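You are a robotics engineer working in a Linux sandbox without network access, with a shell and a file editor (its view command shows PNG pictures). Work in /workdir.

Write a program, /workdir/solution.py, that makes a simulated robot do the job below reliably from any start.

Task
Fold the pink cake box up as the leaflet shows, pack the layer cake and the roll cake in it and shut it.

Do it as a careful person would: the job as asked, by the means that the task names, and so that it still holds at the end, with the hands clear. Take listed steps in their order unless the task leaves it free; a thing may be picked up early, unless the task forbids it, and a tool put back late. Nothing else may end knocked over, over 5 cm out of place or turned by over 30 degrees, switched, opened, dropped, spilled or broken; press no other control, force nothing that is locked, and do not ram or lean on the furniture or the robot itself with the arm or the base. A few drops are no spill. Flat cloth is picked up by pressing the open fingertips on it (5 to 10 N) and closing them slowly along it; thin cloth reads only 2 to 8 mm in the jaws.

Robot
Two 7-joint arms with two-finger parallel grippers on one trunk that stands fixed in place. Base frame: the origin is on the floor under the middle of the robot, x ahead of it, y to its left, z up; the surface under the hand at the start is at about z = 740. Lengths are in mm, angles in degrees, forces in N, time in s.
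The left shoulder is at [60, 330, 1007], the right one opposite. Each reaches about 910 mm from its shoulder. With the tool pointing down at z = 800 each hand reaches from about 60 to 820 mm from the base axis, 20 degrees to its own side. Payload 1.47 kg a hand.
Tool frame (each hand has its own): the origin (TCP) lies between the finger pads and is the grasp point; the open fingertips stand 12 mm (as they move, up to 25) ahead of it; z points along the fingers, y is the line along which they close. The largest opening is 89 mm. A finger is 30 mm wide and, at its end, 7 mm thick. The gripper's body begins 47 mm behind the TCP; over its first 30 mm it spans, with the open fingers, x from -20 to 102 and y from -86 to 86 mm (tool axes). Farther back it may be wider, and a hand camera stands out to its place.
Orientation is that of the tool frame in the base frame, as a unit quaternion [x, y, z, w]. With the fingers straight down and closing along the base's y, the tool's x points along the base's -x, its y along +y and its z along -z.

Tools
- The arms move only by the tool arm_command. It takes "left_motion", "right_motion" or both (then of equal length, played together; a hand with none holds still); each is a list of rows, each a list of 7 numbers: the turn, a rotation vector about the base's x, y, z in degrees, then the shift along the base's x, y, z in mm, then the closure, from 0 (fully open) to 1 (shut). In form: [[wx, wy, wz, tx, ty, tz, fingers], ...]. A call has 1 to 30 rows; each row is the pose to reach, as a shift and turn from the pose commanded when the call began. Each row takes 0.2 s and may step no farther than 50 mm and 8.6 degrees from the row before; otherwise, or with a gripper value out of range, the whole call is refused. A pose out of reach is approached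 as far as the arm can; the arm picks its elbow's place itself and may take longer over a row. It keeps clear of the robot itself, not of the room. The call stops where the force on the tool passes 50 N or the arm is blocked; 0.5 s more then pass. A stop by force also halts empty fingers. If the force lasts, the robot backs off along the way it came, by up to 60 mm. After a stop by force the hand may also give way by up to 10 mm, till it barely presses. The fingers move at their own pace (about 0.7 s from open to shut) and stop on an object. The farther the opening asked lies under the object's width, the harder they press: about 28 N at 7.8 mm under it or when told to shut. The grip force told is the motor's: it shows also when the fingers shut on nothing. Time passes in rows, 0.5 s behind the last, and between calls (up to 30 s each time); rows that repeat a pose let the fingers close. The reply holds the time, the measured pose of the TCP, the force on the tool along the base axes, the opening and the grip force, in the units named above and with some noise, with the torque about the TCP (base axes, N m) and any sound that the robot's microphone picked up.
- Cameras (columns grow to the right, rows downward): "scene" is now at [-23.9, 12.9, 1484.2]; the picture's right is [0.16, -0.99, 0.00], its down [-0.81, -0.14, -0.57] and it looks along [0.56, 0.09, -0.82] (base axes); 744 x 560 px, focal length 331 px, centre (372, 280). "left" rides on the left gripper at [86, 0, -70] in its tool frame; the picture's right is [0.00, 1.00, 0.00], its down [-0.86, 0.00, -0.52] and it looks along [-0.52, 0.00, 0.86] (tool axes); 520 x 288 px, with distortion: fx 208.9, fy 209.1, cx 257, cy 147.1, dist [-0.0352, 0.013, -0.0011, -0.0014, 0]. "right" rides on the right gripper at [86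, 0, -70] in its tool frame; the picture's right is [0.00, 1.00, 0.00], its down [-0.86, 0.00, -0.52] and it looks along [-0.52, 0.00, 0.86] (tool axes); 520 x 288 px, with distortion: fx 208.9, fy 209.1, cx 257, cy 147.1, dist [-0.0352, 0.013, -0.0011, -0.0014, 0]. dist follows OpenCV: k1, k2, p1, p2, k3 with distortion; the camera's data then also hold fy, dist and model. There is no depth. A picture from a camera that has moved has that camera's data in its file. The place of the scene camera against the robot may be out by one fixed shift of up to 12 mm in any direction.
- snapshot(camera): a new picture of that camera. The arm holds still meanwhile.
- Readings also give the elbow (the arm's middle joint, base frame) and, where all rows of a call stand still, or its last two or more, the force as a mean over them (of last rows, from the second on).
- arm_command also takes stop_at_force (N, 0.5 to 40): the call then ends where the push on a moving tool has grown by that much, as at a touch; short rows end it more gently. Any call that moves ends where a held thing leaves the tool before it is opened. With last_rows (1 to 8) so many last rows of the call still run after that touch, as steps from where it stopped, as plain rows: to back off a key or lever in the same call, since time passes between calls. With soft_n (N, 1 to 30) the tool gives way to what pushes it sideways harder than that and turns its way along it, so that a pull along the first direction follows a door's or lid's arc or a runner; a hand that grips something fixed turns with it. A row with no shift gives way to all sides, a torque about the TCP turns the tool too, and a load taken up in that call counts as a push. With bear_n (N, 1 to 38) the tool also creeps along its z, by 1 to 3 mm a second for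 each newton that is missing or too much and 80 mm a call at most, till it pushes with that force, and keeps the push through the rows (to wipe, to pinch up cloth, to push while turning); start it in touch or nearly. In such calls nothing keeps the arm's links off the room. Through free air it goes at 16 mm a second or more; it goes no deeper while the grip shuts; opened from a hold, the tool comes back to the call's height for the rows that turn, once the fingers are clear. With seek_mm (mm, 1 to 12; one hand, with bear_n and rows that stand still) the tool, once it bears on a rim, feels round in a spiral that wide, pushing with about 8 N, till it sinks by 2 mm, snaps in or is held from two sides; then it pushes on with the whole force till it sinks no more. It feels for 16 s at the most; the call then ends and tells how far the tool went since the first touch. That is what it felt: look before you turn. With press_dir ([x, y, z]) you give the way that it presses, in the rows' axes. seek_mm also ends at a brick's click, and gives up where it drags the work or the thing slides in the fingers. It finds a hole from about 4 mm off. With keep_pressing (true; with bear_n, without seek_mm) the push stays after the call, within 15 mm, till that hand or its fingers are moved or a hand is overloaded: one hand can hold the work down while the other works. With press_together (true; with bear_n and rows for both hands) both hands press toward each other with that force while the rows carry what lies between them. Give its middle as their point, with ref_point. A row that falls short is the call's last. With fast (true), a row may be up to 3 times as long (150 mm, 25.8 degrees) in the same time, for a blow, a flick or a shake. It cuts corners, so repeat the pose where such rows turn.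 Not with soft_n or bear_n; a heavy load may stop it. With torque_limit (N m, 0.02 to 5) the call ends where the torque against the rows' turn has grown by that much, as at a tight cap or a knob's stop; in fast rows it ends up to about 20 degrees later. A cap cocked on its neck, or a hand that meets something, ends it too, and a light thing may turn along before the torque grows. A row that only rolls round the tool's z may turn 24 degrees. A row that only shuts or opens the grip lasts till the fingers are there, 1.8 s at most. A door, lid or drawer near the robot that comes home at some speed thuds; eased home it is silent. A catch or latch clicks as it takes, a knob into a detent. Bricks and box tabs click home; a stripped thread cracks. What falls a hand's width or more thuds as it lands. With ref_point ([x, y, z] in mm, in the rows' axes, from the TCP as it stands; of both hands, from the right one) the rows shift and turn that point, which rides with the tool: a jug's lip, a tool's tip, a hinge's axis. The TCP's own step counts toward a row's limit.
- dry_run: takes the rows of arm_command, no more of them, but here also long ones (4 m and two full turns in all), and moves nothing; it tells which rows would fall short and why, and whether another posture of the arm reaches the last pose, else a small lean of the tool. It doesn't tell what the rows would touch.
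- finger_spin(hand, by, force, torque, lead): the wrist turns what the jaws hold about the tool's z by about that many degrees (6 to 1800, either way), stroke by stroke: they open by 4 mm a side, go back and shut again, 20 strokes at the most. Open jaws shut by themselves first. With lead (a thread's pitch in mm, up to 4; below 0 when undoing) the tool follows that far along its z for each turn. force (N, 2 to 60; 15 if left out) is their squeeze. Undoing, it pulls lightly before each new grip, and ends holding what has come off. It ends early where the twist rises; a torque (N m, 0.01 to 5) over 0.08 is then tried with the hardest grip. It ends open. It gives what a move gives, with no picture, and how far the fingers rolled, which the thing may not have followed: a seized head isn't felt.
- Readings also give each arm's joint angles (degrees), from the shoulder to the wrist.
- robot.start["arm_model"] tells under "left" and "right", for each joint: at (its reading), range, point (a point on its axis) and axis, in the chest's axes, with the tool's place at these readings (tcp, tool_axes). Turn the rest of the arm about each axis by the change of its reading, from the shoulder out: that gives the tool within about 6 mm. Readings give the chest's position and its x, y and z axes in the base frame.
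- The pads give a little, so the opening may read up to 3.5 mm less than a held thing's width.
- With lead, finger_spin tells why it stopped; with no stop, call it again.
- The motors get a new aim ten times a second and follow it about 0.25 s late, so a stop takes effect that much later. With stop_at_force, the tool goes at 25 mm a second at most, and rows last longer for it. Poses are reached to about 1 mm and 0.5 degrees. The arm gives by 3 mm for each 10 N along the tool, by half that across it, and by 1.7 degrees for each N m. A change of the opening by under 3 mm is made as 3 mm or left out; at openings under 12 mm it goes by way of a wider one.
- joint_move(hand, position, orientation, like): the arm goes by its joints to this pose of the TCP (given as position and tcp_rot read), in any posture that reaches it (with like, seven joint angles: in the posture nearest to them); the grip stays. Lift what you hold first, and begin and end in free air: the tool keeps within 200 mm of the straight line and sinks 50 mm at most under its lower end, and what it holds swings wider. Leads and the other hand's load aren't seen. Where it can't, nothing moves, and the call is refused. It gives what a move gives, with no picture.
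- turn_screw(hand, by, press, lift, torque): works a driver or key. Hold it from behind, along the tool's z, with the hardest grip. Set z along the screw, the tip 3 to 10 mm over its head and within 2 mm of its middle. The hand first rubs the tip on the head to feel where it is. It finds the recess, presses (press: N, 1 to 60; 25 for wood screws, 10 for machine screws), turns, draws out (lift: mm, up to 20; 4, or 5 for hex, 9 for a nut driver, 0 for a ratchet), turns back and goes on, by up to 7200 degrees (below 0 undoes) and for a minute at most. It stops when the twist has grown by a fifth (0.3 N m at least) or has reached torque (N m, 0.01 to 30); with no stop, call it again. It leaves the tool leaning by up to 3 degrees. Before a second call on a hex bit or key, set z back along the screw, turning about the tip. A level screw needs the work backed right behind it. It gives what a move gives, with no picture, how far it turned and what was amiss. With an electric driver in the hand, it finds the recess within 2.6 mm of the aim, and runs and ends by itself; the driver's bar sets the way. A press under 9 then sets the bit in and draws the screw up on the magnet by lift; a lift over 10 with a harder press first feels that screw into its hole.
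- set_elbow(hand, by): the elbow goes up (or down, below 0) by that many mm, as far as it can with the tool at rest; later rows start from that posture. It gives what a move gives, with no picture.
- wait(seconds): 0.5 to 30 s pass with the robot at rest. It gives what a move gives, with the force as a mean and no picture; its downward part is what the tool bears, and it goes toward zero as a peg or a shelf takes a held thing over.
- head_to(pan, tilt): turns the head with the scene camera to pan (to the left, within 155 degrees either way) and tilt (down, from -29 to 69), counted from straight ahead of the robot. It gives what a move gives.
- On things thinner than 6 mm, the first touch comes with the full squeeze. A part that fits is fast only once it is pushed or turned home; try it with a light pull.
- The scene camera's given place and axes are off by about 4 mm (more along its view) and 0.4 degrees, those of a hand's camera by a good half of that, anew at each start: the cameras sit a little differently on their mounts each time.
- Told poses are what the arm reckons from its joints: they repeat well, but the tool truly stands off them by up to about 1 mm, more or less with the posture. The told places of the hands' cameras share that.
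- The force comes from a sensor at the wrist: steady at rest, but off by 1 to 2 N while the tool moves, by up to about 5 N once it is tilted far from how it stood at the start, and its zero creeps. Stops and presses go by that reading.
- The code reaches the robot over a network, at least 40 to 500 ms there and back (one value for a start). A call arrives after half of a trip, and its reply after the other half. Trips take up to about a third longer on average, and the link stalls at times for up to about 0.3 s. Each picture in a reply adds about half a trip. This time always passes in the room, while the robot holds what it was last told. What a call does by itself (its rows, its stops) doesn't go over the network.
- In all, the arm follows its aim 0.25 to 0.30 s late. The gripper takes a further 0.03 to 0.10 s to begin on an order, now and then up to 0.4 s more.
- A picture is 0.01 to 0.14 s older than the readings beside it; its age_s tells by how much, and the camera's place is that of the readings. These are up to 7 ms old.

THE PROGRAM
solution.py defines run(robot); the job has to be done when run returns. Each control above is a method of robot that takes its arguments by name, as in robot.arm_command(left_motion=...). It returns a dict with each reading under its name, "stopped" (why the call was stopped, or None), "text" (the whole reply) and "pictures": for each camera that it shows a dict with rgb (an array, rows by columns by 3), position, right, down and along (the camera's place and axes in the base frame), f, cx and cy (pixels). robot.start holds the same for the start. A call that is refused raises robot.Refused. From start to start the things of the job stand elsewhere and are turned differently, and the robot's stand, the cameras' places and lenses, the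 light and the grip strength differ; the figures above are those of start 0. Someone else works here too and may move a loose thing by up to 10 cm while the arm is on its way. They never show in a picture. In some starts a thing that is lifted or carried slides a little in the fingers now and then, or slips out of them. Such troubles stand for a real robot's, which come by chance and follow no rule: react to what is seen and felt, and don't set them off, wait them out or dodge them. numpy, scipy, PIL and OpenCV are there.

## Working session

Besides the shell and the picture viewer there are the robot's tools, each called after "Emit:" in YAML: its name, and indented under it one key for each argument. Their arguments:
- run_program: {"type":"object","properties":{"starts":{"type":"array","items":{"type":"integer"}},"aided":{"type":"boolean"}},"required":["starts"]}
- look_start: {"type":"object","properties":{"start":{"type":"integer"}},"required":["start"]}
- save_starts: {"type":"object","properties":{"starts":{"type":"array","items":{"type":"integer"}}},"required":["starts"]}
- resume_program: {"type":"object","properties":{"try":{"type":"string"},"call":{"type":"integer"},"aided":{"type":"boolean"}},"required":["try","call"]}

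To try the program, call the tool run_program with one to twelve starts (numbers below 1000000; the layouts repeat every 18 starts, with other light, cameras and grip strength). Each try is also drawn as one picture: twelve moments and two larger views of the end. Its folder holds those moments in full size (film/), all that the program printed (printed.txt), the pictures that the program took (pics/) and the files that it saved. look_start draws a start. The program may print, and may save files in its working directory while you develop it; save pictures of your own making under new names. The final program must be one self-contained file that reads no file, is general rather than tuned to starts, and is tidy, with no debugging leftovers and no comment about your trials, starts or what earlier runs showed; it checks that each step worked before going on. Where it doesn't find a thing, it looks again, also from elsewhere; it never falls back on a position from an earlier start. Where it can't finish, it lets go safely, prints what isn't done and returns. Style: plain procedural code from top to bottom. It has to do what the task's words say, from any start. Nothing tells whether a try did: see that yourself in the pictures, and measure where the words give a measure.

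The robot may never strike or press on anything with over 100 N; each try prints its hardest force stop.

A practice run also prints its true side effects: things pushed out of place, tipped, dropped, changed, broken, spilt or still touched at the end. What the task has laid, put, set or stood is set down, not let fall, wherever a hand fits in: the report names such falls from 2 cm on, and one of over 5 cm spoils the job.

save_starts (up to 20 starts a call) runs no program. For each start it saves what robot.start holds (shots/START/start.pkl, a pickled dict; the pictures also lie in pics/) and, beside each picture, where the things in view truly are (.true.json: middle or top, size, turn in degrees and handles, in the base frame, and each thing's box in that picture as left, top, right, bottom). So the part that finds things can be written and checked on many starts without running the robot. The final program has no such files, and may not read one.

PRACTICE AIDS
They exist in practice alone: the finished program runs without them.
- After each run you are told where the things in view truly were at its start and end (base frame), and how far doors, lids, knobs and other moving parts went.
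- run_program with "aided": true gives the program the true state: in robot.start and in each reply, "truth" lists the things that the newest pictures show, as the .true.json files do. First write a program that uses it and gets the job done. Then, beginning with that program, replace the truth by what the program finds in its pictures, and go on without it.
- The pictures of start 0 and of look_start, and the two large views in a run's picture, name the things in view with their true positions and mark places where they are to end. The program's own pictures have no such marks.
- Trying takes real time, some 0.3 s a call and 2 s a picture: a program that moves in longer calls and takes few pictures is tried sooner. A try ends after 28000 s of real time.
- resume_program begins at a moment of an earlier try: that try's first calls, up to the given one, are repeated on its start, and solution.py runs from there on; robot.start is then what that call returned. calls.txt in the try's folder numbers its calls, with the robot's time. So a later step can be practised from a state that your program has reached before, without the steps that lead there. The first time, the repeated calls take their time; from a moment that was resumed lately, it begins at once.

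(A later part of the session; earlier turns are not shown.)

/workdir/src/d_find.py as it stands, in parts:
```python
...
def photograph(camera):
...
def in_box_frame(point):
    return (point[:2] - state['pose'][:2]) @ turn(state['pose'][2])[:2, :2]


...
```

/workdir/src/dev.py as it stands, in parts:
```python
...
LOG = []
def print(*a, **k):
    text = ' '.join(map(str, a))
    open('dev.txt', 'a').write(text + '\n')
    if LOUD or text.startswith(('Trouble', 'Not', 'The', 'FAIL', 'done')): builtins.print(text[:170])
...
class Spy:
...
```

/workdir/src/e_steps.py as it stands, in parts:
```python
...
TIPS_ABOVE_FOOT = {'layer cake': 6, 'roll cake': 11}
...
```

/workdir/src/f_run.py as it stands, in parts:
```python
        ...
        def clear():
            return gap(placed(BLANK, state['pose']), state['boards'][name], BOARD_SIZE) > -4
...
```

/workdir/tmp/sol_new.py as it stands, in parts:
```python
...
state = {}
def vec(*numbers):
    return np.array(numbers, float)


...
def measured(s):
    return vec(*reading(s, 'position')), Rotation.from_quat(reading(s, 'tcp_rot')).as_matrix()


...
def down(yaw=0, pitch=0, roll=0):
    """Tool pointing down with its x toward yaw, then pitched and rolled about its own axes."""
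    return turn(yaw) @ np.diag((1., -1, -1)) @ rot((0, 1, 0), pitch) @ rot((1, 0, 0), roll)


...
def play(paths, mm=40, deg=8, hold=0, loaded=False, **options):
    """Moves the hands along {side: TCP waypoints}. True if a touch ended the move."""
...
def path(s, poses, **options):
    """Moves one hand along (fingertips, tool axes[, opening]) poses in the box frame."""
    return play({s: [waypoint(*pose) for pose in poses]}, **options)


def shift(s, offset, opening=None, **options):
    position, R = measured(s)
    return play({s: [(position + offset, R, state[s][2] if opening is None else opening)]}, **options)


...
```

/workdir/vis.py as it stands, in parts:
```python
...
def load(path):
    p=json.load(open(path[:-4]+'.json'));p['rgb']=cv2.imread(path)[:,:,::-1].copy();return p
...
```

```bash
cd /workdir; for s in 319 320 322; do echo "== $s"; grep -v post runs/145_start$s/dev.txt | grep -A40 -m1 "fold the right win" | cut -c1-170 | head -44; done
```

```text
== 319
 638 fold the right win [444.   0.  -1.] err [-0.9 -0.4 -0.7] RW=nan/98 back=nan/72 lid=nan/22
 655 push the board bac [444.   0.  -1.] err [-0.9 -0.4 -0.7] 
      scene layer [ 680.  242.  752. -165.] err [-8.  -5.   0.  -1.5]
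      left layer [ 680.  242.  752. -165.] err [-1.5  0.   4.8  0. ]
      left layer [ 680.  242.  752. -165.] err [-1.2  0.   0.9  0. ]
        F 6.0 at 34.4/32.6
      grip 5.6 at 34.4/32.6 tips 17.2 (shut 18)
      left layer [ 680.  242.  752. -165.] err [-0.8 -1.7 -0.8  0.1]
      left layer [389. 216. 783.  88.] err [ -2.9 -11.1  -0.7  -0.9]
        F 5.3 at 34.4/32.6
 713 pack the layer cak [444.   0.  -1.] err [-1.1 -0.4 -0.8] 
      scene layer [433.  11. 742.  89.] err [ 0.4 -1.4  0.   0.3]
 740 push the layer cak [444.   0.  -2.] err [-1.7  0.2 -1. ] 
      scene layer [486.  12. 742.  88.] err [ 0.3 -2.9  0.   0.4]
      scene roll  [ 637. -280.  752.   15.] err [-3.1  0.5  0.   0. ]
      right roll  [ 637. -280.  752.   15.] err [ 5.   1.5  5.9 -0.2]
      right roll  [ 637. -280.  752.   15.] err [ 4.6  1.4  6.1 -0.1]
        F 1.3 at 38.1/37.6
      grip 1.0 at 38.1/37.6 tips 22.3 (shut 22)
      right roll  [ 637. -279.  752.   15.] err [ 3.9  0.4 -0.7 -0.2]
   [stop] pack the roll cake stopped in row 15 (right hand): the held thing left the tool; the commanded pose is now the measured one
        F 1.5 at 38.1/37.6
      right roll  [ 371. -216.  779.   87.] err [-1.   2.8  3.6  0.1]
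      right roll  [ 371. -216.  779.   87.] err [-3.8  2.2  3.6  0.2]
        F 1.6 at 38.1/37.6
 802 pack the roll cake [444.   0.  -2.] err [-1.6  0.  -0.4] 
      scene roll  [423.  -2. 741.  88.] err [7.4 0.8 1.  4.6]
      tuck [-4. -1.  3.] front=90.7 lid=59.8 tuck=114.2 box[441.0, 0.0, 741.0] t0
      tuck [0. 0. 0.] front=89.7 lid=78.7 tuck=98.8 box[442.0, 0.0, 741.0] t0
 864 shut the lid [444.   0.  -2.] err [-2.6 -0.8 -0.1] lid=80/85 tuck=98/90 back=nan/88
 872 shut the lid [444.   0.  -2.] err [-2.6 -0.8 -0.1] 
   side view: lid 83.6 False true 80.3 97.6 89.5
 895 shut the lid [444.   0.  -2.] err [-3.1 -1.1 -0.3] lid=82/86 tuck=96/90 back=91/88
 903 shut the lid [444.   0.  -2.] err [-2.8 -0.8 -0.1] 
   side view: lid 85.7 True true 82.0 96.5 89.4
The box is folded, packed and shut.
done layer [36.5 14.3  0. ] roll  [-21.9  -3.8   0. ]
== 320
 545 fold the right win [465.  -2.  -2.] err [0.1 0.3 0.2] RW=98/98 back=nan/76 lid=nan/16
      scene layer [698. 249. 752. 117.] err [-2.5 -5.   0.  -2.2]
      left layer [698. 249. 752. 117.] err [ 0.5  1.  -6.4 -0.4]
      left layer [698. 249. 752. 117.] err [ 0.2  0.  -2.6  0. ]
        F 6.2 at 34.3/32.6
      grip 6.4 at 34.3/32.6 tips 17.6 (shut 20)
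      left layer [698. 249. 752. 117.] err [ 1.   0.4 -0.4  0.9]
   [stop] pack the layer cake stopped in row 16 (left hand): the held thing left the tool; the commanded pose is now the measured one
        F 0.0 at 32.8/32.6
        F 0.1 at 32.8/32.6
Trouble while trying to pack the layer cake: stopped in row 16 (left hand): the held thing left the tool; the commanded pose is now the measured one
 591 pack the layer cak [465.  -2.  -2.] err [ 1.1 -0.4  0.3] 
      scene layer [450. 220. 740.  88.] err None
      scene layer [450. 220. 740.  88.] err [ -8.2 -10.   12.   -0.6]
      left layer [450. 220. 740.  88.] err [  2.    3.6 -20.3  -0.2]
      left layer [450. 220. 740.  88.] err [  0.5   1.8 -17.2  -0.2]
        F 1.2 at 32.8/32.6
   [stop] pack the layer cake stopped in row 7 (left hand): the held thing left the tool; the commanded pose is now the measured one
        F 0.5 at 33.1/32.6
        F 1.1 at 32.4/32.6
        F 1.7 at 32.0/31.6
        F 2.0 at 31.6/31.6
        F 2.4 at 30.8/30.6
        F 2.8 at 30.4/29.6
The layer cake has given in the grip and may keep a dent.
      grip 2.5 at 30.4/29.6 tips 4.6 (shut 22)
      left layer [450. 220. 740.  88.] err [-1.6  0.2 -1.4 -1.8]
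      left layer [413. 214. 784.  88.] err [-4.1 -2.4 -1.6 -0.9]
        F 2.5 at 30.4/29.6
 674 pack the layer cak [465.  -2.  -2.] err [ 0.9 -0.2  0.7] 
      scene layer [456.  -1. 742.  88.] err [ 2.9  1.   0.  -0.8]
 698 push the layer cak [465.  -2.  -2.] err [ 0.9 -0.1  0.7] 
      scene layer [506.   0. 742.  91.] err [ 8.9 -2.6  0.   0.7]
      scene roll  [ 633. -381.  752. -122.] err [-1.   6.2  0.   0.5]
      right roll  [ 633. -381.  752. -122.] err [ 2.1  1.   4.2 -0.6]
      right roll  [ 633. -381.  752. -122.] err [ 1.6  0.5  4.6 -0.8]
        F 2.0 at 37.8/37.6
      grip 2.2 at 37.8/37.6 tips 21.8 (shut 23)
      right roll  [ 633. -381.  752. -123.] err [ 1.  -1.2 -1.2 -1.1]
      right roll  [ 400. -217.  783.  -92.] err [ 1.1 -4.1 -1.2 -0.4]
      right roll  [ 400. -217.  783.  -92.] err [ 3.1 -0.8 -1.2  1.5]
== 322
 631 fold the right win [458.  -5.  -2.] err [-2.1  2.2  0. ] RW=100/98 back=nan/84 lid=nan/7
      scene layer [681. 433. 752. -65.] err [-3.5 -3.   0.  -1.9]
      left layer [681. 433. 752. -65.] err [ 1.   1.  -4.5 -0.4]
      left layer [681. 433. 752. -65.] err [ 0.1  0.8 -3.8 -0.2]
        F 6.5 at 34.4/32.6
      grip 6.6 at 34.4/32.6 tips 16.9 (shut 22)
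      left layer [680. 432. 752. -65.] err [-0.4  3.1 -1.1 -3.2]
   [stop] pack the layer cake stopped in row 15 (left hand): the held thing left the tool; the commanded pose is now the measured one
        F 0.1 at 32.0/32.6
        F 0.1 at 32.0/32.6
Trouble while trying to pack the layer cake: stopped in row 15 (left hand): the held thing left the tool; the commanded pose is now the measured one
 690 pack the layer cak [458.  -5.  -2.] err [-1.4  2.2  0. ] 
      scene layer [516. 302. 740. -91.] err None
      scene layer [516. 302. 740. -91.] err [-15.  -10.5  12.   -0.5]
      left layer [516. 302. 740. -91.] err [-4.8 -3.  16.9  0.1]
      left layer [516. 302. 740. -91.] err [-1.2 -1.5 -3.4  0.2]
        F 2.9 at 33.2/32.6
      grip 3.4 at 33.2/32.6 tips 5.0 (shut 23)
      left layer [515. 302. 740. -91.] err [-2.8  1.6 -1.  -1.2]
      left layer [404. 215. 784. -92.] err [-3.8  3.1 -1.3 -0.9]
        F 2.7 at 33.2/32.6
 746 pack the layer cak [458.  -5.  -2.] err [-2.1  2.2  0. ] 
      scene layer [446.  -2. 742. -92.] err [-1.1  0.7  0.  -2.2]
 775 push the layer cak [457.  -3.  -2.] err [-1.7  1.7 -0.1] 
      scene layer [498.  -1. 742. -92.] err [-0.7 -0.7  0.  -0.1]
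      scene roll  [ 705. -133.  752.   30.] err [-1.   2.5  0.   0. ]
      right roll  [ 705. -133.  752.   30.] err [1.2 1.5 5.6 0.2]
      right roll  [ 705. -133.  752.   30.] err [1.4 1.1 5.3 0.2]
        F 2.1 at 38.0/37.6
      grip 2.4 at 38.0/37.6 tips 22.4 (shut 22)
      right roll  [ 705. -133.  752.   30.] err [ 0.4  0.3 -0.6 -0.3]
      right roll  [ 388. -216.  782.   88.] err [-0.2  0.1  0.3 -0.3]
      right roll  [ 388. -216.  782.   88.] err [-2.4  2.9  0.3  1.1]
        F 1.4 at 38.0/37.6
 838 pack the roll cake [457.  -3.  -2.] err [-1.9  1.9 -0.2] 
      scene roll  [436.  -3. 741.  88.] err [1.4 2.9 1.  0.7]
      tuck [-5. -0.  3.] front=90.7 lid=59.7 tuck=113.8 box[455.0, 1.0, 741.0] t0
      tuck [-0.  1.  1.] front=89.7 lid=82.9 tuck=96.0 box[456.0, 2.0, 741.0] t0
 903 shut the lid [457.  -3.  -2.] err [-2.6  6.9 -2.8] lid=91/85 tuck=nan/90 back=nan/90
 912 shut the lid [457.  -3.  -2.] err [-2.6  6.9 -2.8] 
   side view: lid 90.0 True true 90.8 None 89.3
```

```bash
cd /workdir; grep -n "CAKE_SIZE =\|CAKE_HEIGHT =\|BOARD_SIZE =\|BOARD_HEIGHT =" src/*.py; cat src/d_find.py; awk '{print}' runs/145_start322/calls.txt | sed -n '1,3p'; awk '$0 ~ /6[3-9][0-9]\./' runs/145_start322/calls.txt | cut -c1-200 | head -60; ls runs/145_start319/pics | tail -32
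```

```text
src/d_find.py:5:CAKE_HEIGHT = {'layer cake': 34, 'roll cake': 35}
src/d_find.py:6:CAKE_SIZE, BOARD_SIZE, BOARD_HEIGHT = vec(140, 42), vec(180, 100), 12


# ---------------------------------------------------------------- finding things

CAKE_HEIGHT = {'layer cake': 34, 'roll cake': 35}
CAKE_SIZE, BOARD_SIZE, BOARD_HEIGHT = vec(140, 42), vec(180, 100), 12
BOX_SEEN, CAKE_SEEN = 0.08, 0.2


def photograph(camera):
    view = develop(state['robot'].snapshot(camera=camera)['pictures'][camera], state['woods'].setdefault(camera, []))
    if camera == 'scene':
        correct(view, state['correction'])
    else:
        view['card'][165:, 225:295] = view['card'][225:, 190:330] = view['card'][250:] = 0  # The hand itself.
    return view


def correct(view, correction):
    view['eye'], view['axes'] = view['eye'] + correction[:3], turn(correction[3]) @ view['axes']
    return view


def card_spots(folds):
    return np.vstack([face + k * (face.mean(0) - face) for face in box_faces((0, 0, 0), folds) for k in (0.15, 0.5)])


def box_in(view, expected, span=120, swing_by=30):
    """The box's pose and folds in a view, and how well it fills its silhouette.

    The named folds are tried both as expected and as they were before; the latter must fit clearly better to win.
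    """
    names = list(expected)

    def folds(angles):
        return {**state['folds'], **dict(zip(names, angles))}

    def best_fit(angles):
        poses = [search(view, 'card', card_spots(folds(angles)), state['pose'], (span, span), swing_by), state['pose']]
        return max((fit(view, 'card', lambda numbers: box_faces(numbers[:3], folds(numbers[3:])), np.r_[pose, angles],
                        [6, 6, 2] + [16] * len(names), vec(0, 0, 0, *[0.2] * len(names))) for pose in poses),
                   key=lambda result: result[1])
    found = best_fit(list(expected.values()))
    before = best_fit([state['folds'].get(name, 0) for name in names]) if names else found
    numbers, _, filled = before if before[1] > found[1] + 60 else found
    return numbers[:3], folds(numbers[3:]), filled


def views(y):
    """Pictures of the table for as long as they are asked for: twice from the head, then from each hand held at this y."""
    yield photograph('scene')
    stand_aside()
    yield photograph('scene')
    for s in HAND:
        play({s: [(vec(500, s * y, 1080), down(0, 25), 0)]}, hold=2)
        view = photograph(HAND[s])
        play({s: [aside_pose(s)]})
        yield view


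def look(expected=(), span=120, swing_by=30):
    """Updates the box's pose, and the folds that are expected to have changed."""
    for view in views(80):
        pose, folds, filled = box_in(view, dict(expected), span, swing_by)
        if filled > BOX_SEEN:
            state['pose'], state['folds'] = pose, folds
            return
        span, swing_by = 280, 90
    raise RuntimeError('the box is not to be seen')


def table_edge(view, near):
    """The x of the table's front edge: where the colour turns warmer all along a line, from floor to wood."""
    xs, ys = np.arange(175, near[0] - 30), near[1] + np.arange(-280, 280, 4)
    points = np.stack(np.broadcast_arrays(xs[:, None], ys, TABLE), -1)
    warmth = np.where(sample(view, 'card', points) < -0.5, sample(view, 'warmth', points), np.nan)
    steps = np.nansum(np.clip(warmth[10:] - warmth[:-10], -0.4, 0.4), axis=1)
    return xs[5 + np.argmax(np.convolve(steps, np.ones(7), 'same'))]


def survey():
    """Measures the flat blank and the table's edge with a hand camera, and corrects the scene camera by it.

    Two views from opposite sides cancel the errors of the hand camera's mount.
    """
    s, poses, edges = 1 if state['pose'][1] > 40 else -1, [], []
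    above = (*state['pose'][:2], 0)
    for way in (1, -1):
        play({s: [waypoint((30, 0, 240), down(), 0, above), waypoint((30, way * 15, 240), down(90 * way, 6), 0, above)]}, hold=2)
        view = photograph(HAND[s])
        poses.append(box_in(view, {})[0])
        edges.append(table_edge(view, poses[-1]))
    park(s)
    if np.linalg.norm(poses[0] - poses[1]) > 20 or np.ptp(edges) > 60:
        raise RuntimeError('the two views disagree')
    # Glare can hide the wood near the edge, which only ever makes the edge seem farther.
    state['pose'], state['edge'] = np.mean(poses, 0), min(np.mean(edges), min(edges) + 4)
    state['correction'] = np.zeros(4)
    view, faces = photograph('scene'), box_faces(state['pose'], {})
    cover = cover_counter(view, 'card', faces)

    def worth(c):
        return cover([(face - view['eye'] - c[:3]) @ turn(c[3]) + view['eye'] for face in faces])[0] - 0.2 * abs(c[2])
    state['correction'] = climb(worth, np.zeros(4), (4, 4, 4, 0.3))


def cake_faces(name, place):
    """The coloured faces of a cake at (x, y, height of its underside, yaw)."""
    if name == 'layer cake':
        half, section = 70, vec((-19.5, 31), (-19.5, 34), (19.5, 34), (19.5, 31))
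    else:
        half, section = 69, vec(*[(21 * c, 17.5 + 17.5 * n) for c, n in map(cos_sin, range(0, 360, 30))])
    ends = [np.c_[np.full(len(section), end), section] @ turn(place[3]).T + place[:3] for end in (-half, half)]
    return ends + [vec(ends[0][i - 1], ends[0][i], ends[1][i], ends[1][i - 1]) for i in range(len(section))]


def cake_in(view, name, guess, span, rise=0):
    """Where the view shows the cake near the guess, or None. With rise, its height is fitted too."""
    spots = np.mgrid[-60:61:20, -12:13:12, 0:1].reshape(3, -1).T + vec(0, 0, guess[2] + CAKE_HEIGHT[name] - 3)
    x, y, yaw = search(view, name, spots, guess[[0, 1, 3]], span, 90)
    place, _, filled = fit(view, name, lambda p: cake_faces(name, p), (x, y, guess[2], yaw), (4, 4, rise, 3))
    return place if filled > CAKE_SEEN else None


def find_cake(name):
    """Looks for a cake over the whole table."""
    stand_aside()
    for view in views(400):
        place = cake_in(view, name, vec(600, 0, TABLE + BOARD_HEIGHT, 0), (350, 650))
        if place is not None:
            return place
    raise RuntimeError('the %s is not to be seen' % name)


def gap(points, place, size):
    """Least distance from the points to a rectangle at (x, y, height, yaw); below 0 inside it."""
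    out = np.abs((points[:, :2] - place[:2]) @ turn(place[3])[:2, :2]) - size / 2
    return np.min(np.linalg.norm(np.maximum(out, 0), axis=1) + np.minimum(out.max(1), 0))


def area(u_from, u_to, v_from, v_to):
    return np.mgrid[u_from:u_to:30j, v_from:v_to:50j].reshape(2, -1).T


BLANK = np.vstack([np.linspace(panel[3][i - 1], panel[3][i], 12) for panel in PANELS.values() for i in range(len(panel[3]))])


def placed(points, pose):
    return points @ turn(pose[2])[:2, :2].T + pose[:2]


def in_box_frame(point):
    return (point[:2] - state['pose'][:2]) @ turn(state['pose'][2])[:2, :2]


def room(pose, card=BLANK, hands=BLANK):
    """How far the card keeps from the boards, and the hands' low reach from the cakes on them."""
    return min(min(gap(placed(card, pose), board, BOARD_SIZE), gap(placed(hands, pose), board, CAKE_SIZE))
               for board in state['boards'].values())


def roomy_pose(xs, y, leeway, card=BLANK, hands=BLANK):
    """A square pose with room to work in, at the farthest of these x and as near to y as can be."""
    return max((vec(x, y + aside, 0) for x in xs for aside in range(-leeway, leeway + 1, 6)),
               key=lambda pose: min(room(pose, card, hands), 22) + 0.03 * pose[0] - 0.1 * abs(pose[1] - y))
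1 1.3 s head_to
2 5.2 s joint_move
3 9.7 s joint_move
194 631.5 s arm_command
195 632.1 s snapshot
196 636.4 s joint_move
197 638.4 s joint_move
198 638.9 s snapshot
199 642.9 s arm_command
200 643.4 s snapshot
201 645.6 s arm_command
202 646.1 s snapshot
203 648.5 s arm_command
204 651.8 s arm_command
205 653.5 s arm_command
206 655.2 s arm_command
207 657.8 s arm_command
208 659.3 s wait
209 660.8 s wait
210 662.2 s wait
211 662.8 s snapshot
212 665.0 s arm_command
213 668.9 s arm_command
214 670.4 s wait
215 671.9 s wait
216 673.4 s wait
217 674.9 s wait
218 676.4 s wait
219 677.9 s wait
220 679.1 s arm_command
221 681.3 s arm_command
222 683.0 s arm_command
223 684.6 s arm_command
224 686.4 s arm_command
225 687.7 s joint_move
226 690.2 s joint_move
227 690.7 s snapshot
228 691.7 s snapshot
229 692.5 s snapshot
230 697.3 s arm_command
231 697.8 s snapshot
295_right.json
295_right.png
297_right.json
297_right.png
306_right.json
306_right.png
313_scene.json
313_scene.png
314_right.json
314_right.png
324_scene.json
324_scene.png
325_scene.json
325_scene.png
345_scene.json
345_scene.png
347_left.json
347_left.png
349_scene.json
349_scene.png
355_scene.json
355_scene.png
357_left.json
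357_left.png
359_scene.json
359_scene.png
363_scene.json
363_scene.png
364_left.json
364_left.png
365_right.json
365_right.png
```

```bash
cd /workdir; cat src/c_eyes.py; cat rs.py; cat build.sh; cat mos.py
```

```text
# ---------------------------------------------------------------- seeing

FINE = 3
WOOD = vec(0.26, -0.36)


def wood_hue(hues):
    wood = WOOD
    for _ in range(4):
        alike = hues[np.linalg.norm(hues - wood, axis=2) < 0.17]
        wood = np.median(alike, axis=0) if len(alike) > 400 else wood
    return wood


def develop(picture, woods):
    """A picture freed of distortion, with how much each pixel looks like each thing (-1 to 1).

    The table's hue in all pictures of this camera so far (woods) tells its colour cast.
    """
    K = vec((picture['f'], 0, picture['cx']), (0, picture.get('fy', picture['f']), picture['cy']), (0, 0, 1))
    rgb = cv2.undistort(picture['rgb'], K, vec(*picture.get('dist', (0, 0, 0, 0, 0))))
    light = np.log(cv2.GaussianBlur(rgb.astype(np.float32), (0, 0), 0.8) + 4)
    hues = light[..., ::2] - light[..., 1:2]
    woods.append(wood_hue(hues[::3, ::3]))
    red, blue = np.moveaxis(np.float32(hues + WOOD - np.median(woods, axis=0)), 2, 0)
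    lit = (light[..., 0] - 3.8) / 0.3
    # Where the red is burnt out, too little of it doesn't tell against pink.
    pink = np.maximum((red + 0.6 * blue - 0.12) / 0.1, np.minimum((light[..., 0] - 5.53) / 0.05, 0))
    likeness = {
        'card': [(blue + 0.13) / 0.2, pink, (0.55 - red + blue) / 0.2, (0.68 - red) / 0.15, lit],
        'layer cake': [(red + blue - 0.78) / 0.25, (blue - 0.04) / 0.1],
        'roll cake': [(-red - 0.6 * blue - 0.24) / 0.12, (-0.25 - blue) / 0.15]}
    view = {name: np.clip(np.min(tests, axis=0), -1, 1) for name, tests in likeness.items()}
    for name in CAKE_HEIGHT:
        # A cake tells neither for nor against the box, nor glare for or against a cake.
        view['card'] = np.maximum(view['card'], np.minimum(view[name], 0))
        view[name] = np.maximum(view[name], np.clip((light[..., 1] - 4.85) / 0.2, -1, 0))
    view.update(warmth=red - blue, K=K, eye=vec(*picture['position']),
                axes=np.column_stack([picture['right'], picture['down'], picture['along']]))
    return view


def project(view, points):
    local = (points - view['eye']) @ view['axes']
    return (local[..., :2] / np.maximum(local[..., 2:], 10)) @ view['K'][:2, :2] + view['K'][:2, 2]


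def sample(view, thing, points):
    pixels = project(view, points).astype(np.float32)
    return cv2.remap(view[thing], pixels[..., 0], pixels[..., 1], cv2.INTER_LINEAR, borderValue=0)


def cover_counter(view, thing, faces):
    """A function that sums the likeness under the silhouette of faces near the given ones."""
    pixels = project(view, np.vstack(faces))
    size = view[thing].shape[::-1]
    low = np.clip(pixels.min(0) - 45, 0, np.subtract(size, 2)).astype(int)
    high = np.clip(pixels.max(0) + 45, low + 2, size).astype(int)
    patch = cv2.resize(view[thing][low[1]:high[1], low[0]:high[0]], None, fx=FINE, fy=FINE)
    ends = np.cumsum([len(face) for face in faces])[:-1]

    def cover(faces):
        corners = (project(view, np.vstack(faces)) - low + 0.5) * FINE - 0.5
        mask = np.zeros(patch.shape, np.uint8)
        for outline in np.split(np.int32(np.round(np.clip(corners, -2e4, 2e4) * 16)), ends):
            cv2.fillPoly(mask, [outline], 1, shift=4)
        count = cv2.countNonZero(mask)
        return cv2.mean(patch, mask)[0] * count / FINE ** 2, count / FINE ** 2
    return cover


def climb(worth, start, steps, halvings=5):
    """Pattern search for the highest worth, along single and paired directions."""
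    best, top = vec(*start), worth(vec(*start))
    single = np.diag(vec(*steps))
    paired = [single[i] + s * single[j] for i in range(min(3, len(best))) for j in range(i + 1, len(best)) for s in (1, -1)]
    for scale in 0.5 ** np.arange(halvings + 1):
        for sweep in range(12):
            before = top
            for direction in list(single) + (paired if sweep else []):
                for sign in (scale, -scale):
                    while (value := worth(best + sign * direction)) > top:
                        best, top = best + sign * direction, value
            if sweep and top - before < 0.5:
                break
    return best


def fit(view, thing, shape, start, steps, pull=0):
    """Fits shape(numbers) to the view; also tells the likeness under its silhouette, summed and as a mean."""
    cover = cover_counter(view, thing, shape(vec(*start)))
    best = climb(lambda numbers: cover(shape(numbers))[0] - np.sum(pull * np.abs(numbers - start)), start, steps)
    worth, pixels = cover(shape(best))
    return best, worth, worth / max(pixels, 1)


def search(view, thing, spots, guess, span, swing_by):
    """The (x, y, yaw) near a guess at which most of these spots have the thing's colour."""
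    shifts = np.mgrid[-span[0]:span[0] + 1:8, -span[1]:span[1] + 1:8, 0:1].reshape(3, -1).T + vec(*guess[:2], 0)
    found = []
    for yaw in guess[2] + np.arange(-swing_by, swing_by + 1, 6):
        worth = sample(view, thing, shifts[:, None] + spots @ turn(yaw).T).sum(1)
        found.append((worth.max(), *shifts[worth.argmax(), :2], yaw))
    return vec(*max(found)[1:])
"""rs.py RUN 'first task' ['task to stop at'] [extra.py]: builds solution.py to resume a run at a task"""
import sys, pickle, os
run, first = sys.argv[1:3]; last = sys.argv[3] if len(sys.argv) > 3 else ''
L = pickle.load(open(f'runs/{run}/log.pkl', 'rb'))
k = next((i for i, l in enumerate(L) if l['task'] == first), len(L)) - 1
t = L[k]['time']
calls = [l.split() for l in open(f'runs/{run}/calls.txt') if l[0].isdigit() or l.strip()[:1].isdigit()]
n = next(int(c[0]) for c in calls if c[3] == 'snapshot' and float(c[1]) >= t - 0.05)
open('tmp/resume.py', 'w').write(f'''
_attempt = attempt
class Enough(Exception): pass
def attempt(what, *a, **k):
    if what == {first!r}: SKIP.clear()
    if what == {last!r}: raise Enough
    if not SKIP: _attempt(what, *a, **k)
SKIP = [1]; LOUD = True
def run(robot):
    L = pickle.load(open('/workdir/runs/{run}/log.pkl', 'rb'))[:{k + 1}]; LOG.extend(L)
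    state.clear(); state.update(L[-1]['state']); state.update(robot=Spy(robot), reading=robot.start)
    state.setdefault('woods', {{}}); state.setdefault('packed', {{}})
    if 'after' in L[-1]: state.update(L[-1]['after'])
    if 'push the layer' in {first!r}: packed('layer cake', 0, 0)
    try:
        fold_box(); pack_and_shut(); print('done')
    except Enough: pass
    except RuntimeError as e: print('FAILED', state['task'], e); retreat()
''' + (open(sys.argv[4]).read() if len(sys.argv) > 4 else ''))
os.system('./build.sh False tmp/resume.py'); print('call', n, 't', t, 'after', L[k]['task'])
#!/bin/bash
cd /workdir/src; cat a_geom.py b_arm.py c_eyes.py d_find.py e_steps.py f_run.py > ../solution.py
if [ -n "$1" ]; then cat dev.py >> ../solution.py; echo "USE_TRUTH = $1" >> ../solution.py; fi
if [ -n "$2" ]; then cat ../$2 >> ../solution.py; fi
cd ..; python3 -c "exec(open('solution.py').read())"
import sys,cv2,numpy as np,glob
# mos.py run idx...   (idx = number in the order of pictures taken by the program)
run=sys.argv[1]; ims=[]
files=[f for f in sorted(glob.glob(f'runs/{run}/pics/*.png')) if '/000_' not in f]
for k in sys.argv[2:]:
    f=files[int(k)]; im=cv2.imread(f)
    if 'scene' in f: im=cv2.resize(im[130:400,192:552],(520,390),interpolation=cv2.INTER_CUBIC)
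    else: im=np.vstack([im,np.zeros((102,520,3),np.uint8)])
    cv2.putText(im,k+' '+f[-14:-4],(5,18),0,0.5,(0,255,255),1); ims.append(im)
n=3 if len(ims)>4 else 2
while len(ims)%n: ims.append(np.zeros_like(ims[0]))
cv2.imwrite('tmp/m.png',np.vstack([np.hstack(ims[i:i+n]) for i in range(0,len(ims),n)]))
```

```bash
cd /workdir; ls runs/145_start319/pics/*.png | grep -v /000_ | nl -v0 | tail -28; python3 mos.py 145_start319 -24 -22 -21 -20 -5 -4
```

```text
    25	runs/145_start319/pics/248_scene.png
    26	runs/145_start319/pics/251_scene.png
    27	runs/145_start319/pics/253_left.png
    28	runs/145_start319/pics/255_left.png
    29	runs/145_start319/pics/264_left.png
    30	runs/145_start319/pics/267_scene.png
    31	runs/145_start319/pics/268_left.png
    32	runs/145_start319/pics/278_scene.png
    33	runs/145_start319/pics/279_scene.png
    34	runs/145_start319/pics/289_scene.png
    35	runs/145_start319/pics/290_scene.png
    36	runs/145_start319/pics/293_scene.png
    37	runs/145_start319/pics/295_right.png
    38	runs/145_start319/pics/297_right.png
    39	runs/145_start319/pics/306_right.png
    40	runs/145_start319/pics/313_scene.png
    41	runs/145_start319/pics/314_right.png
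    42	runs/145_start319/pics/324_scene.png
    43	runs/145_start319/pics/325_scene.png
    44	runs/145_start319/pics/345_scene.png
    45	runs/145_start319/pics/347_left.png
    46	runs/145_start319/pics/349_scene.png
    47	runs/145_start319/pics/355_scene.png
    48	runs/145_start319/pics/357_left.png
    49	runs/145_start319/pics/359_scene.png
    50	runs/145_start319/pics/363_scene.png
    51	runs/145_start319/pics/364_left.png
    52	runs/145_start319/pics/365_right.png
```

View /workdir/tmp/m.png

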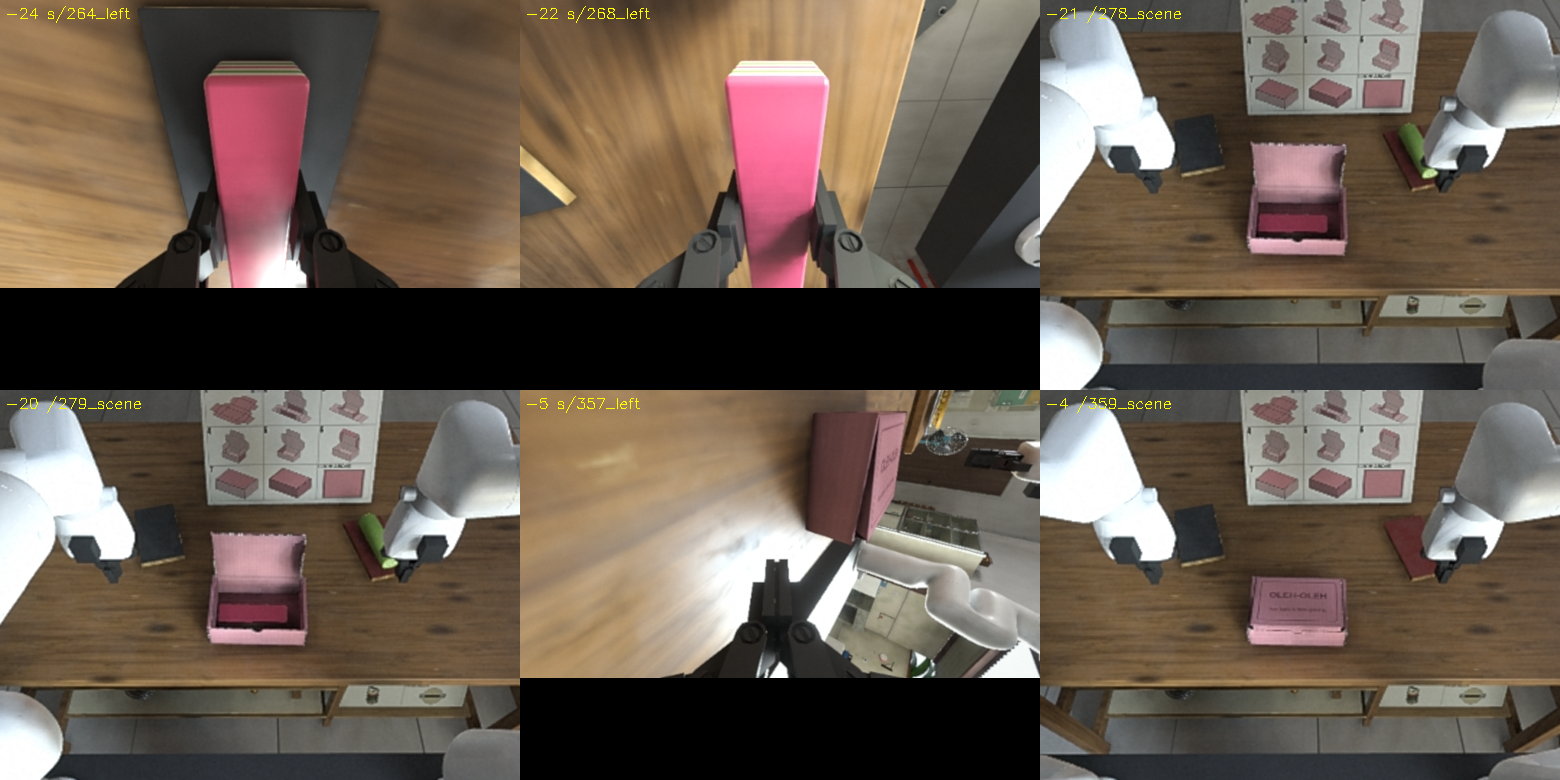

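```bash
cd /workdir; cat tmp/off.py | head -40; for s in 320 322; do ls runs/145_start$s/pics/*.png | grep -v /000_ | nl -v0 | sed -n '24,40p' | awk '{printf "%s %s; ", $1, substr($2,23)}'; echo; done
```

```text
import pickle,json,glob,sys,time
exec(open('/workdir/solution.py').read().split('# ---- practice')[0])
np.set_printoptions(precision=1, suppress=True, linewidth=200)
def load_run(run):
    L=pickle.load(open(f'/workdir/runs/{run}/log.pkl','rb'))
    files=[f for f in sorted(glob.glob(f'/workdir/runs/{run}/pics/*.png')) if '/000_' not in f]
    for l,f in zip(L,files): l['file']=f
    return L
def picture(l):
    p=json.load(open(l['file'][:-4]+'.json')); p['rgb']=cv2.imread(l['file'])[...,::-1].copy(); return p
class Fake:
    Refused=KeyError
    def __init__(s,l): s.l=l
    def snapshot(s,camera): return dict(pictures={camera:picture(s.l)})
def restore(l):
    state.clear(); state.update(pickle.loads(pickle.dumps(l['state']))); state['robot']=Fake(l); state.setdefault('woods',{})
23 /230_scene.png; 24 /232_left.png; 25 /234_left.png; 26 /243_left.png; 27 /260_scene.png; 28 /261_scene.png; 29 /262_scene.png; 30 /264_left.png; 31 /266_left.png; 32 /307_left.png; 33 /310_scene.png; 34 /311_left.png; 35 /321_scene.png; 36 /322_scene.png; 37 /333_scene.png; 38 /334_scene.png; 39 /337_scene.png; 
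23 /232_scene.png; 24 /234_left.png; 25 /236_left.png; 26 /245_left.png; 27 /262_scene.png; 28 /263_scene.png; 29 /264_scene.png; 30 /266_left.png; 31 /268_left.png; 32 /277_left.png; 33 /280_scene.png; 34 /281_left.png; 35 /291_scene.png; 36 /292_scene.png; 37 /303_scene.png; 38 /304_scene.png; 39 /307_scene.png; 
```

```bash
cd /workdir; python3 mos.py 145_start320 25 26 28 31 32 34; cp tmp/m.png tmp/m1.png; python3 mos.py 145_start322 25 26 28 31 32 34; python3 -c "
import cv2,numpy as np
a=cv2.imread('tmp/m1.png');b=cv2.imread('tmp/m.png')
cv2.imwrite('tmp/m.png',np.vstack([a[:300],a[390:690],b[:300],b[390:690]]))"
```

```text
(no output)
```

View /workdir/tmp/m.png

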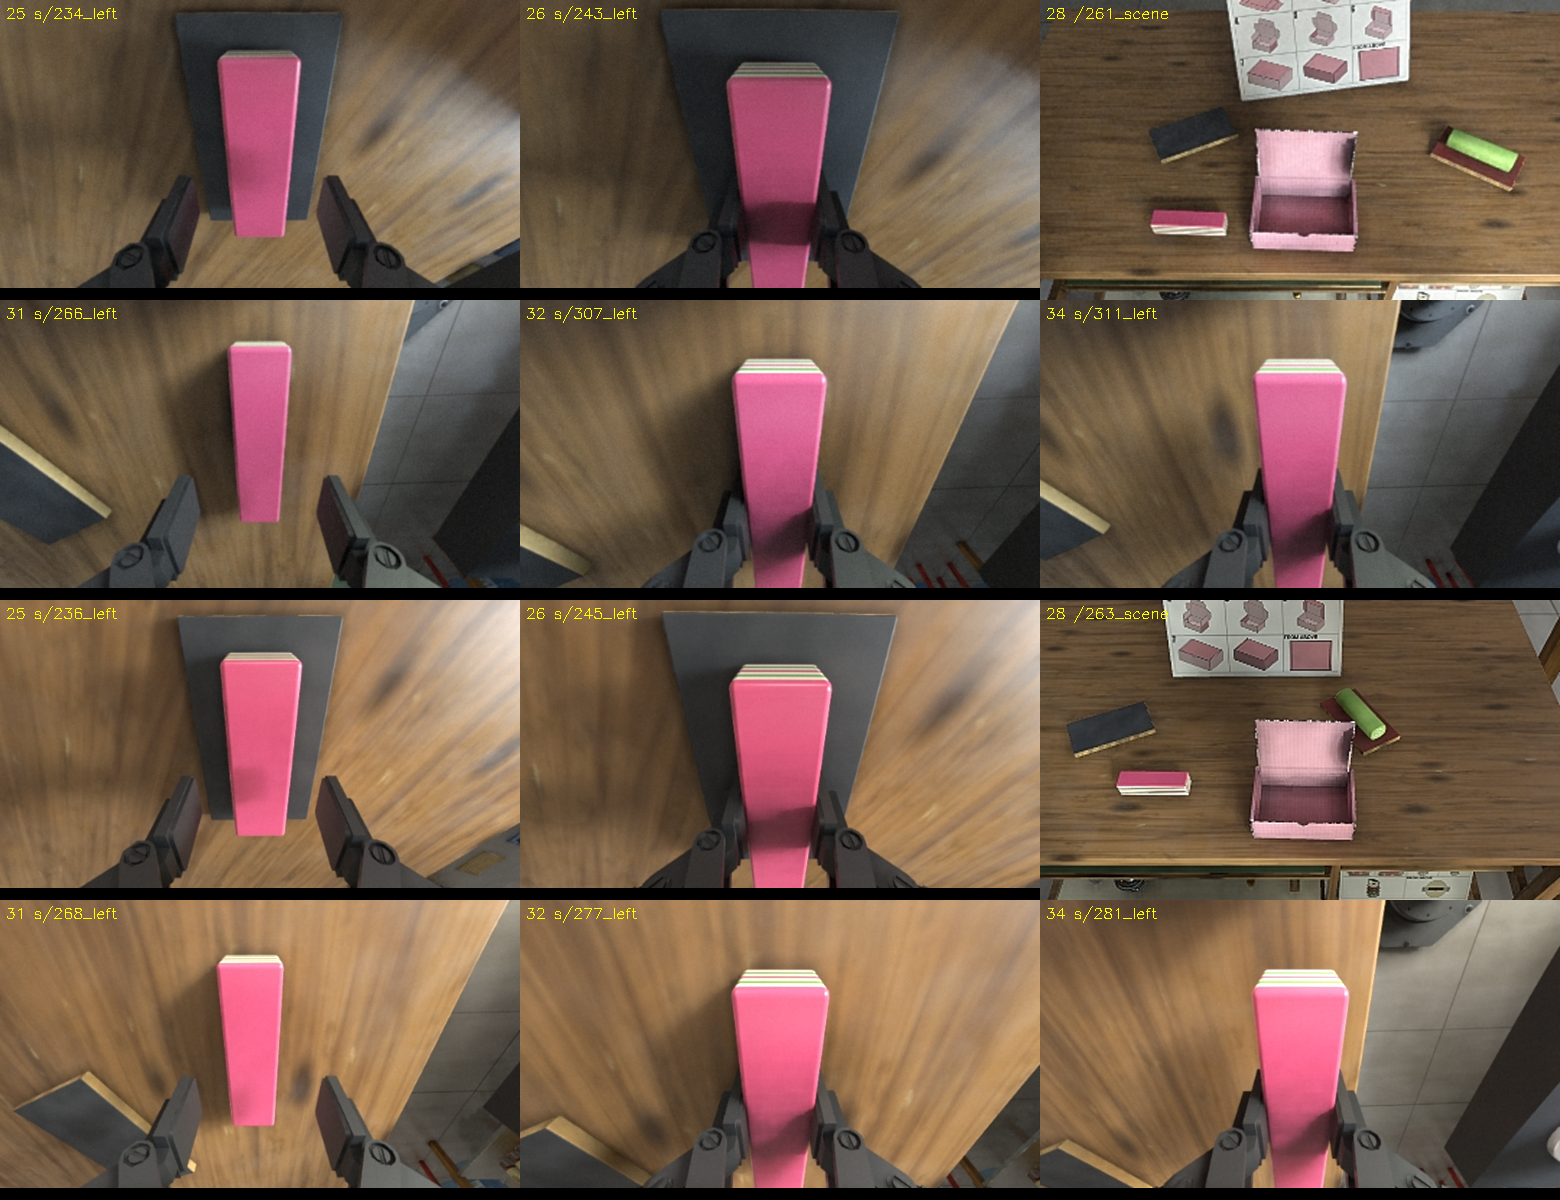

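```bash
cd /workdir
grep -n "snapshot" runs/145_start322/calls.txt | sed -n '24,28p'
cat > tmp/x1.py <<'EOF'

LOUD = True
def cake_truth():
    t = state['reading'].get('truth') or []; t = t.get('things', t) if isinstance(t, dict) else t
    return [x for x in t if x['name'] == 'layer cake']
def run(robot):
    L = pickle.load(open('/workdir/runs/145_start322/log.pkl', 'rb'))[:27]; LOG.extend(L)
    state.clear(); state.update(L[-1]['state']); state.update(robot=Spy(robot), reading=robot.start)
    global call
    inner = call
    def call(control, **a):
        r = inner(control, **a)
        builtins.print('%.1f %s w %.1f F %.1f' % (r['time_s'], control[:4], r['left_gripper_width'], r['left_gripper_force']), np.round(r['left_position']), np.round(r['left_force'], 1), r['stopped'], re.findall(r'[^\n]*(?:sound|hear|thud)[^\n]*', r['text']), [(x['centre'], x.get('size'), x.get('tilt')) for x in cake_truth()])
        return r
    builtins.print(robot.start['text'][:1500])
    s, name = 1, 'layer cake'
    R, floor = down(-s * 90), 2.5 + TIPS_ABOVE_FOOT[name]
    def carry_by(*stops, **options):
        return path(s, [((u, v, floor + up), R, state[s][2]) for u, v, up in stops], loaded=True, **options)
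    try:
        shift(s, vec(0, 0, 30), mm=10, loaded=True)
        u_now, v_now = in_box_frame(measured(s)[0])
        carry_by((u_now, s * max(abs(v_now), 215), 40), (-60, s * 215, 40), mm=25, deg=7, hold=1)
    except RuntimeError as e: builtins.print(e)
    photograph('left'); call('wait', seconds=0.5)
    builtins.print(state['reading']['text'][:2500])
EOF
./build.sh False tmp/x1.py
```

```text
198:198 638.9 s snapshot
200:200 643.4 s snapshot
202:202 646.1 s snapshot
211:211 662.8 s snapshot
227:227 690.7 s snapshot
```

Emit:
resume_program:
  try: "145_start322"
  call: 211
  aided: true

```text
start 322: the program ran to its end; ended at 672 s after 4 calls; force stops 0; side effects: layer cake broken; layer cake is still touched; picture: runs/146_start322/film.png
truly, at the start (base frame, mm): pink cake box middle [539.0, 96.0, 741.0], turned -58.0 degrees; layer cake middle [681.0, 433.0, 769.0], turned -65.0 degrees; pink cake box inside top [542.0, 98.0, 742.0], turned -58.0 degrees; roll cake middle [705.0, -133.0, 769.0], turned 30.0 degrees; pink cake box left inner wall middle [439.0, 255.0, 741.0], turned to 0.0 degrees (shut 90.0, open 0.0); pink cake box left wall top middle [456.0, 228.0, 741.0], turned to 0.0 degrees (shut 90.0, open 0.0); pink cake box left back ear middle [551.0, 247.0, 741.0], turned to 0.0 degrees (shut 90.0, open 0.0); pink cake box left outer wall middle [472.0, 202.0, 741.0], turned to 0.0 degrees (shut 90.0, open 0.0); pink cake box left lid wing middle [639.0, 287.0, 741.0], turned to 0.0 degrees (shut 90.0, open 0.0); pink cake box left front ear middle [397.0, 151.0, 741.0], turned to -0.0 degrees (shut 90.0, open 0.0); pink cake box back wall middle [617.0, 145.0, 741.0], turned to -0.0 degrees (shut 90.0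, open 0.0); black work board middle [681.0, 433.0, 746.0], turned -65.0 degrees; pink cake box lid middle [695.0, 193.0, 741.0], turned to 0.0 degrees (shut 90.0, open 0.0); pink cake box front wall middle [460.0, 47.0, 741.0], turned to 0.0 degrees (shut 90.0, open 0.0); pink cake box tuck flap middle [769.0, 240.0, 741.0], turned to -0.0 degrees (shut 90.0, open 0.0)
truly, at the end (base frame, mm): pink cake box middle [458.0, -3.0, 741.0], turned -92.0 degrees; layer cake middle [402.0, 213.0, 776.0], turned -92.0 degrees; pink cake box inside top [462.0, -3.0, 742.0], turned -92.0 degrees; roll cake middle [705.0, -133.0, 769.0], turned 30.0 degrees; pink cake box left wall top middle [461.0, 91.0, 799.0], turned to 88.2 degrees (shut 90.0, open 0.0); pink cake box left inner wall middle [461.0, 88.0, 771.0], turned to 91.2 degrees (shut 90.0, open 0.0); pink cake box left lid wing middle [505.0, 80.0, 865.0], turned to 98.3 degrees (shut 90.0, open 0.0); pink cake box front wall middle [394.0, -1.0, 770.0], turned to 90.0 degrees (shut 90.0, open 0.0); pink cake box back wall middle [522.0, -5.0, 770.0], turned to 89.2 degrees (shut 90.0, open 0.0); pink cake box lid middle [524.0, -5.0, 861.0], turned to -1.1 degrees (shut 90.0, open 0.0); pink cake box tuck flap middle [508.0, -5.0, 942.0], turned to 47.0 degrees (shut 90.0, open 0.0); pink cake box right inner wall middle [455.0, -94.0, 771.0], turned to 91.1 degrees (shut 90.0, open 0.0); pink cake box right wall top middle [455.0, -97.0, 799.0], turned to 88.2 degrees (shut 90.0, open 0.0); pink cake box right outer wall middle [455.0, -99.0, 770.0], turned to 89.5 degrees (shut 90.0, open 0.0); pink cake box right lid wing middle [500.0, -89.0, 865.0], turned to 98.2 degrees (shut 90.0, open 0.0); black work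 board middle [681.0, 433.0, 746.0], turned -65.0 degrees
truly, parts that move: pink cake box left inner wall turns from 90 (shut) to 0 (open) degrees: 0 at the start, 0 to 107 on the way, 91.2 at the end; pink cake box left wall top turns from 90 (shut) to 0 (open) degrees: 0 at the start, 0 to 103.5 on the way, 88.2 at the end; pink cake box left back ear turns from 90 (shut) to 0 (open) degrees: 0 at the start, -1.2 to 161.2 on the way, 89.6 at the end; pink cake box left outer wall turns from 90 (shut) to 0 (open) degrees: 0 at the start, -0.6 to 90.5 on the way, 89.5 at the end; pink cake box left lid wing turns from 90 (shut) to 0 (open) degrees: 0 at the start, 0 to 164.5 on the way, 98.3 at the end; pink cake box left front ear turns from 90 (shut) to 0 (open) degrees: -0 at the start, -14.7 to 162.9 on the way, 89.6 at the end; pink cake box back wall turns from 90 (shut) to 0 (open) degrees: -0 at the start, -1.7 to 89.6 on the way, 89.2 at the end; pink cake box lid turns from 90 (shut) to 0 (open) degrees: 0 at the start, -5.3 to 10.5 on the way, -1.1 at the end
taken
664.6 arm_ w 33.2 F 3.1 [679. 432. 810.] [-0.3 -0.3 -1.4] None [] [([680.0, 431.0, 798.0], [140.0, 42.0, 34.0], 0)]
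669.6 arm_ w 32.8 F 3.4 [402. 214. 813.] [-0.4  0.2 -1.5] None [] [([402.0, 213.0, 776.0], [140.0, 42.0, 34.0], 0)]
671.9 wait w 32.8 F 3.7 [402. 214. 813.] [-0.5  0.2 -1.4] None [] [([402.0, 213.0, 776.0], [140.0, 42.0, 34.0], 0)]
time_s: 671.9
left_position: [402.5, 214.2, 812.9]
left_tcp_rot: [-0.697, 0.717, 0.002, 0.001]
left_force: [-0.5, 0.2, -1.4]
left_mean force: [-0.48, 0.21, -1.41]
left_moment: [-0.04, -0.08, -0.01]
left_gripper_width: 32.8
left_gripper_force: 3.7
left_joint angles: [-0.9, -4.1, 20.0, 150.4, 2.1, 33.7, -74.3]
left_elbow: [89.0, 313.0, 1303.0]
right_position: [310.8, -439.1, 1000.4]
right_tcp_rot: [1.0, 0.001, 0.0, 0.002]
right_force: [-0.5, 0.7, 1.2]
right_mean force: [-0.5, 0.72, 1.23]
right_moment: [-0.12, -0.08, 0.0]
right_gripper_width: 0.0
right_gripper_force: 22.2
right_joint angles: [-20.8, -41.3, -2.0, 146.4, -1.6, 74.8, -22.0]
right_elbow: [-84.0, -276.8, 1261.9]
chest position: [0.1, 0.0, 1007.1]
chest axes: [[1.0, 0.0, 0.0], [0.0, 1.0, 0.0], [0.0, 0.0, 1.0]]
head pan, tilt: [0.0, 56.9]
```

```bash
cd /workdir; cat > tmp/xh.py <<'EOF'

LOUD = True
def cake_truth():
    t = state['reading'].get('truth') or []; t = t.get('things', t) if isinstance(t, dict) else t
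    return [x for x in t if x['name'] == 'layer cake']
def begin(robot, run_name, n):
    L = pickle.load(open('/workdir/runs/%s/log.pkl' % run_name, 'rb'))[:n]; LOG.extend(L)
    state.clear(); state.update(L[-1]['state']); state.update(robot=Spy(robot), reading=robot.start)
OUT = []
def note(tag=''):
    r = state['reading']; c = cake_truth()
    OUT.append('%s%.1f:%.1f/%.1f%s' % (tag, r['time_s'] % 100, r['left_gripper_width'], r['left_gripper_force'], '(%d)' % round(r['left_position'][2] - c[0]['centre'][2]) if c else ''))
def flush():
    builtins.print(' '.join(OUT)); OUT.clear()
EOF
cat tmp/xh.py - > tmp/x1.py <<'EOF'
def run(robot):
    begin(robot, '145_start322', 27)
    for _ in range(6): call('wait', seconds=1); note()
    flush()
    p, R, o = state[1]
    for z in (1, 2, 3, 4, 6, 8, 12, 16, 20, 30, 40, 50):
        try: play({1: [(p + (0, 0, z), R, o)]}, loaded=True)
        except RuntimeError as e: OUT.append('LOST'); break
        note('z%d ' % z)
    flush()
    for _ in range(8): call('wait', seconds=1); note()
    flush()
EOF
./build.sh False tmp/x1.py
```

```text
(no output)
```

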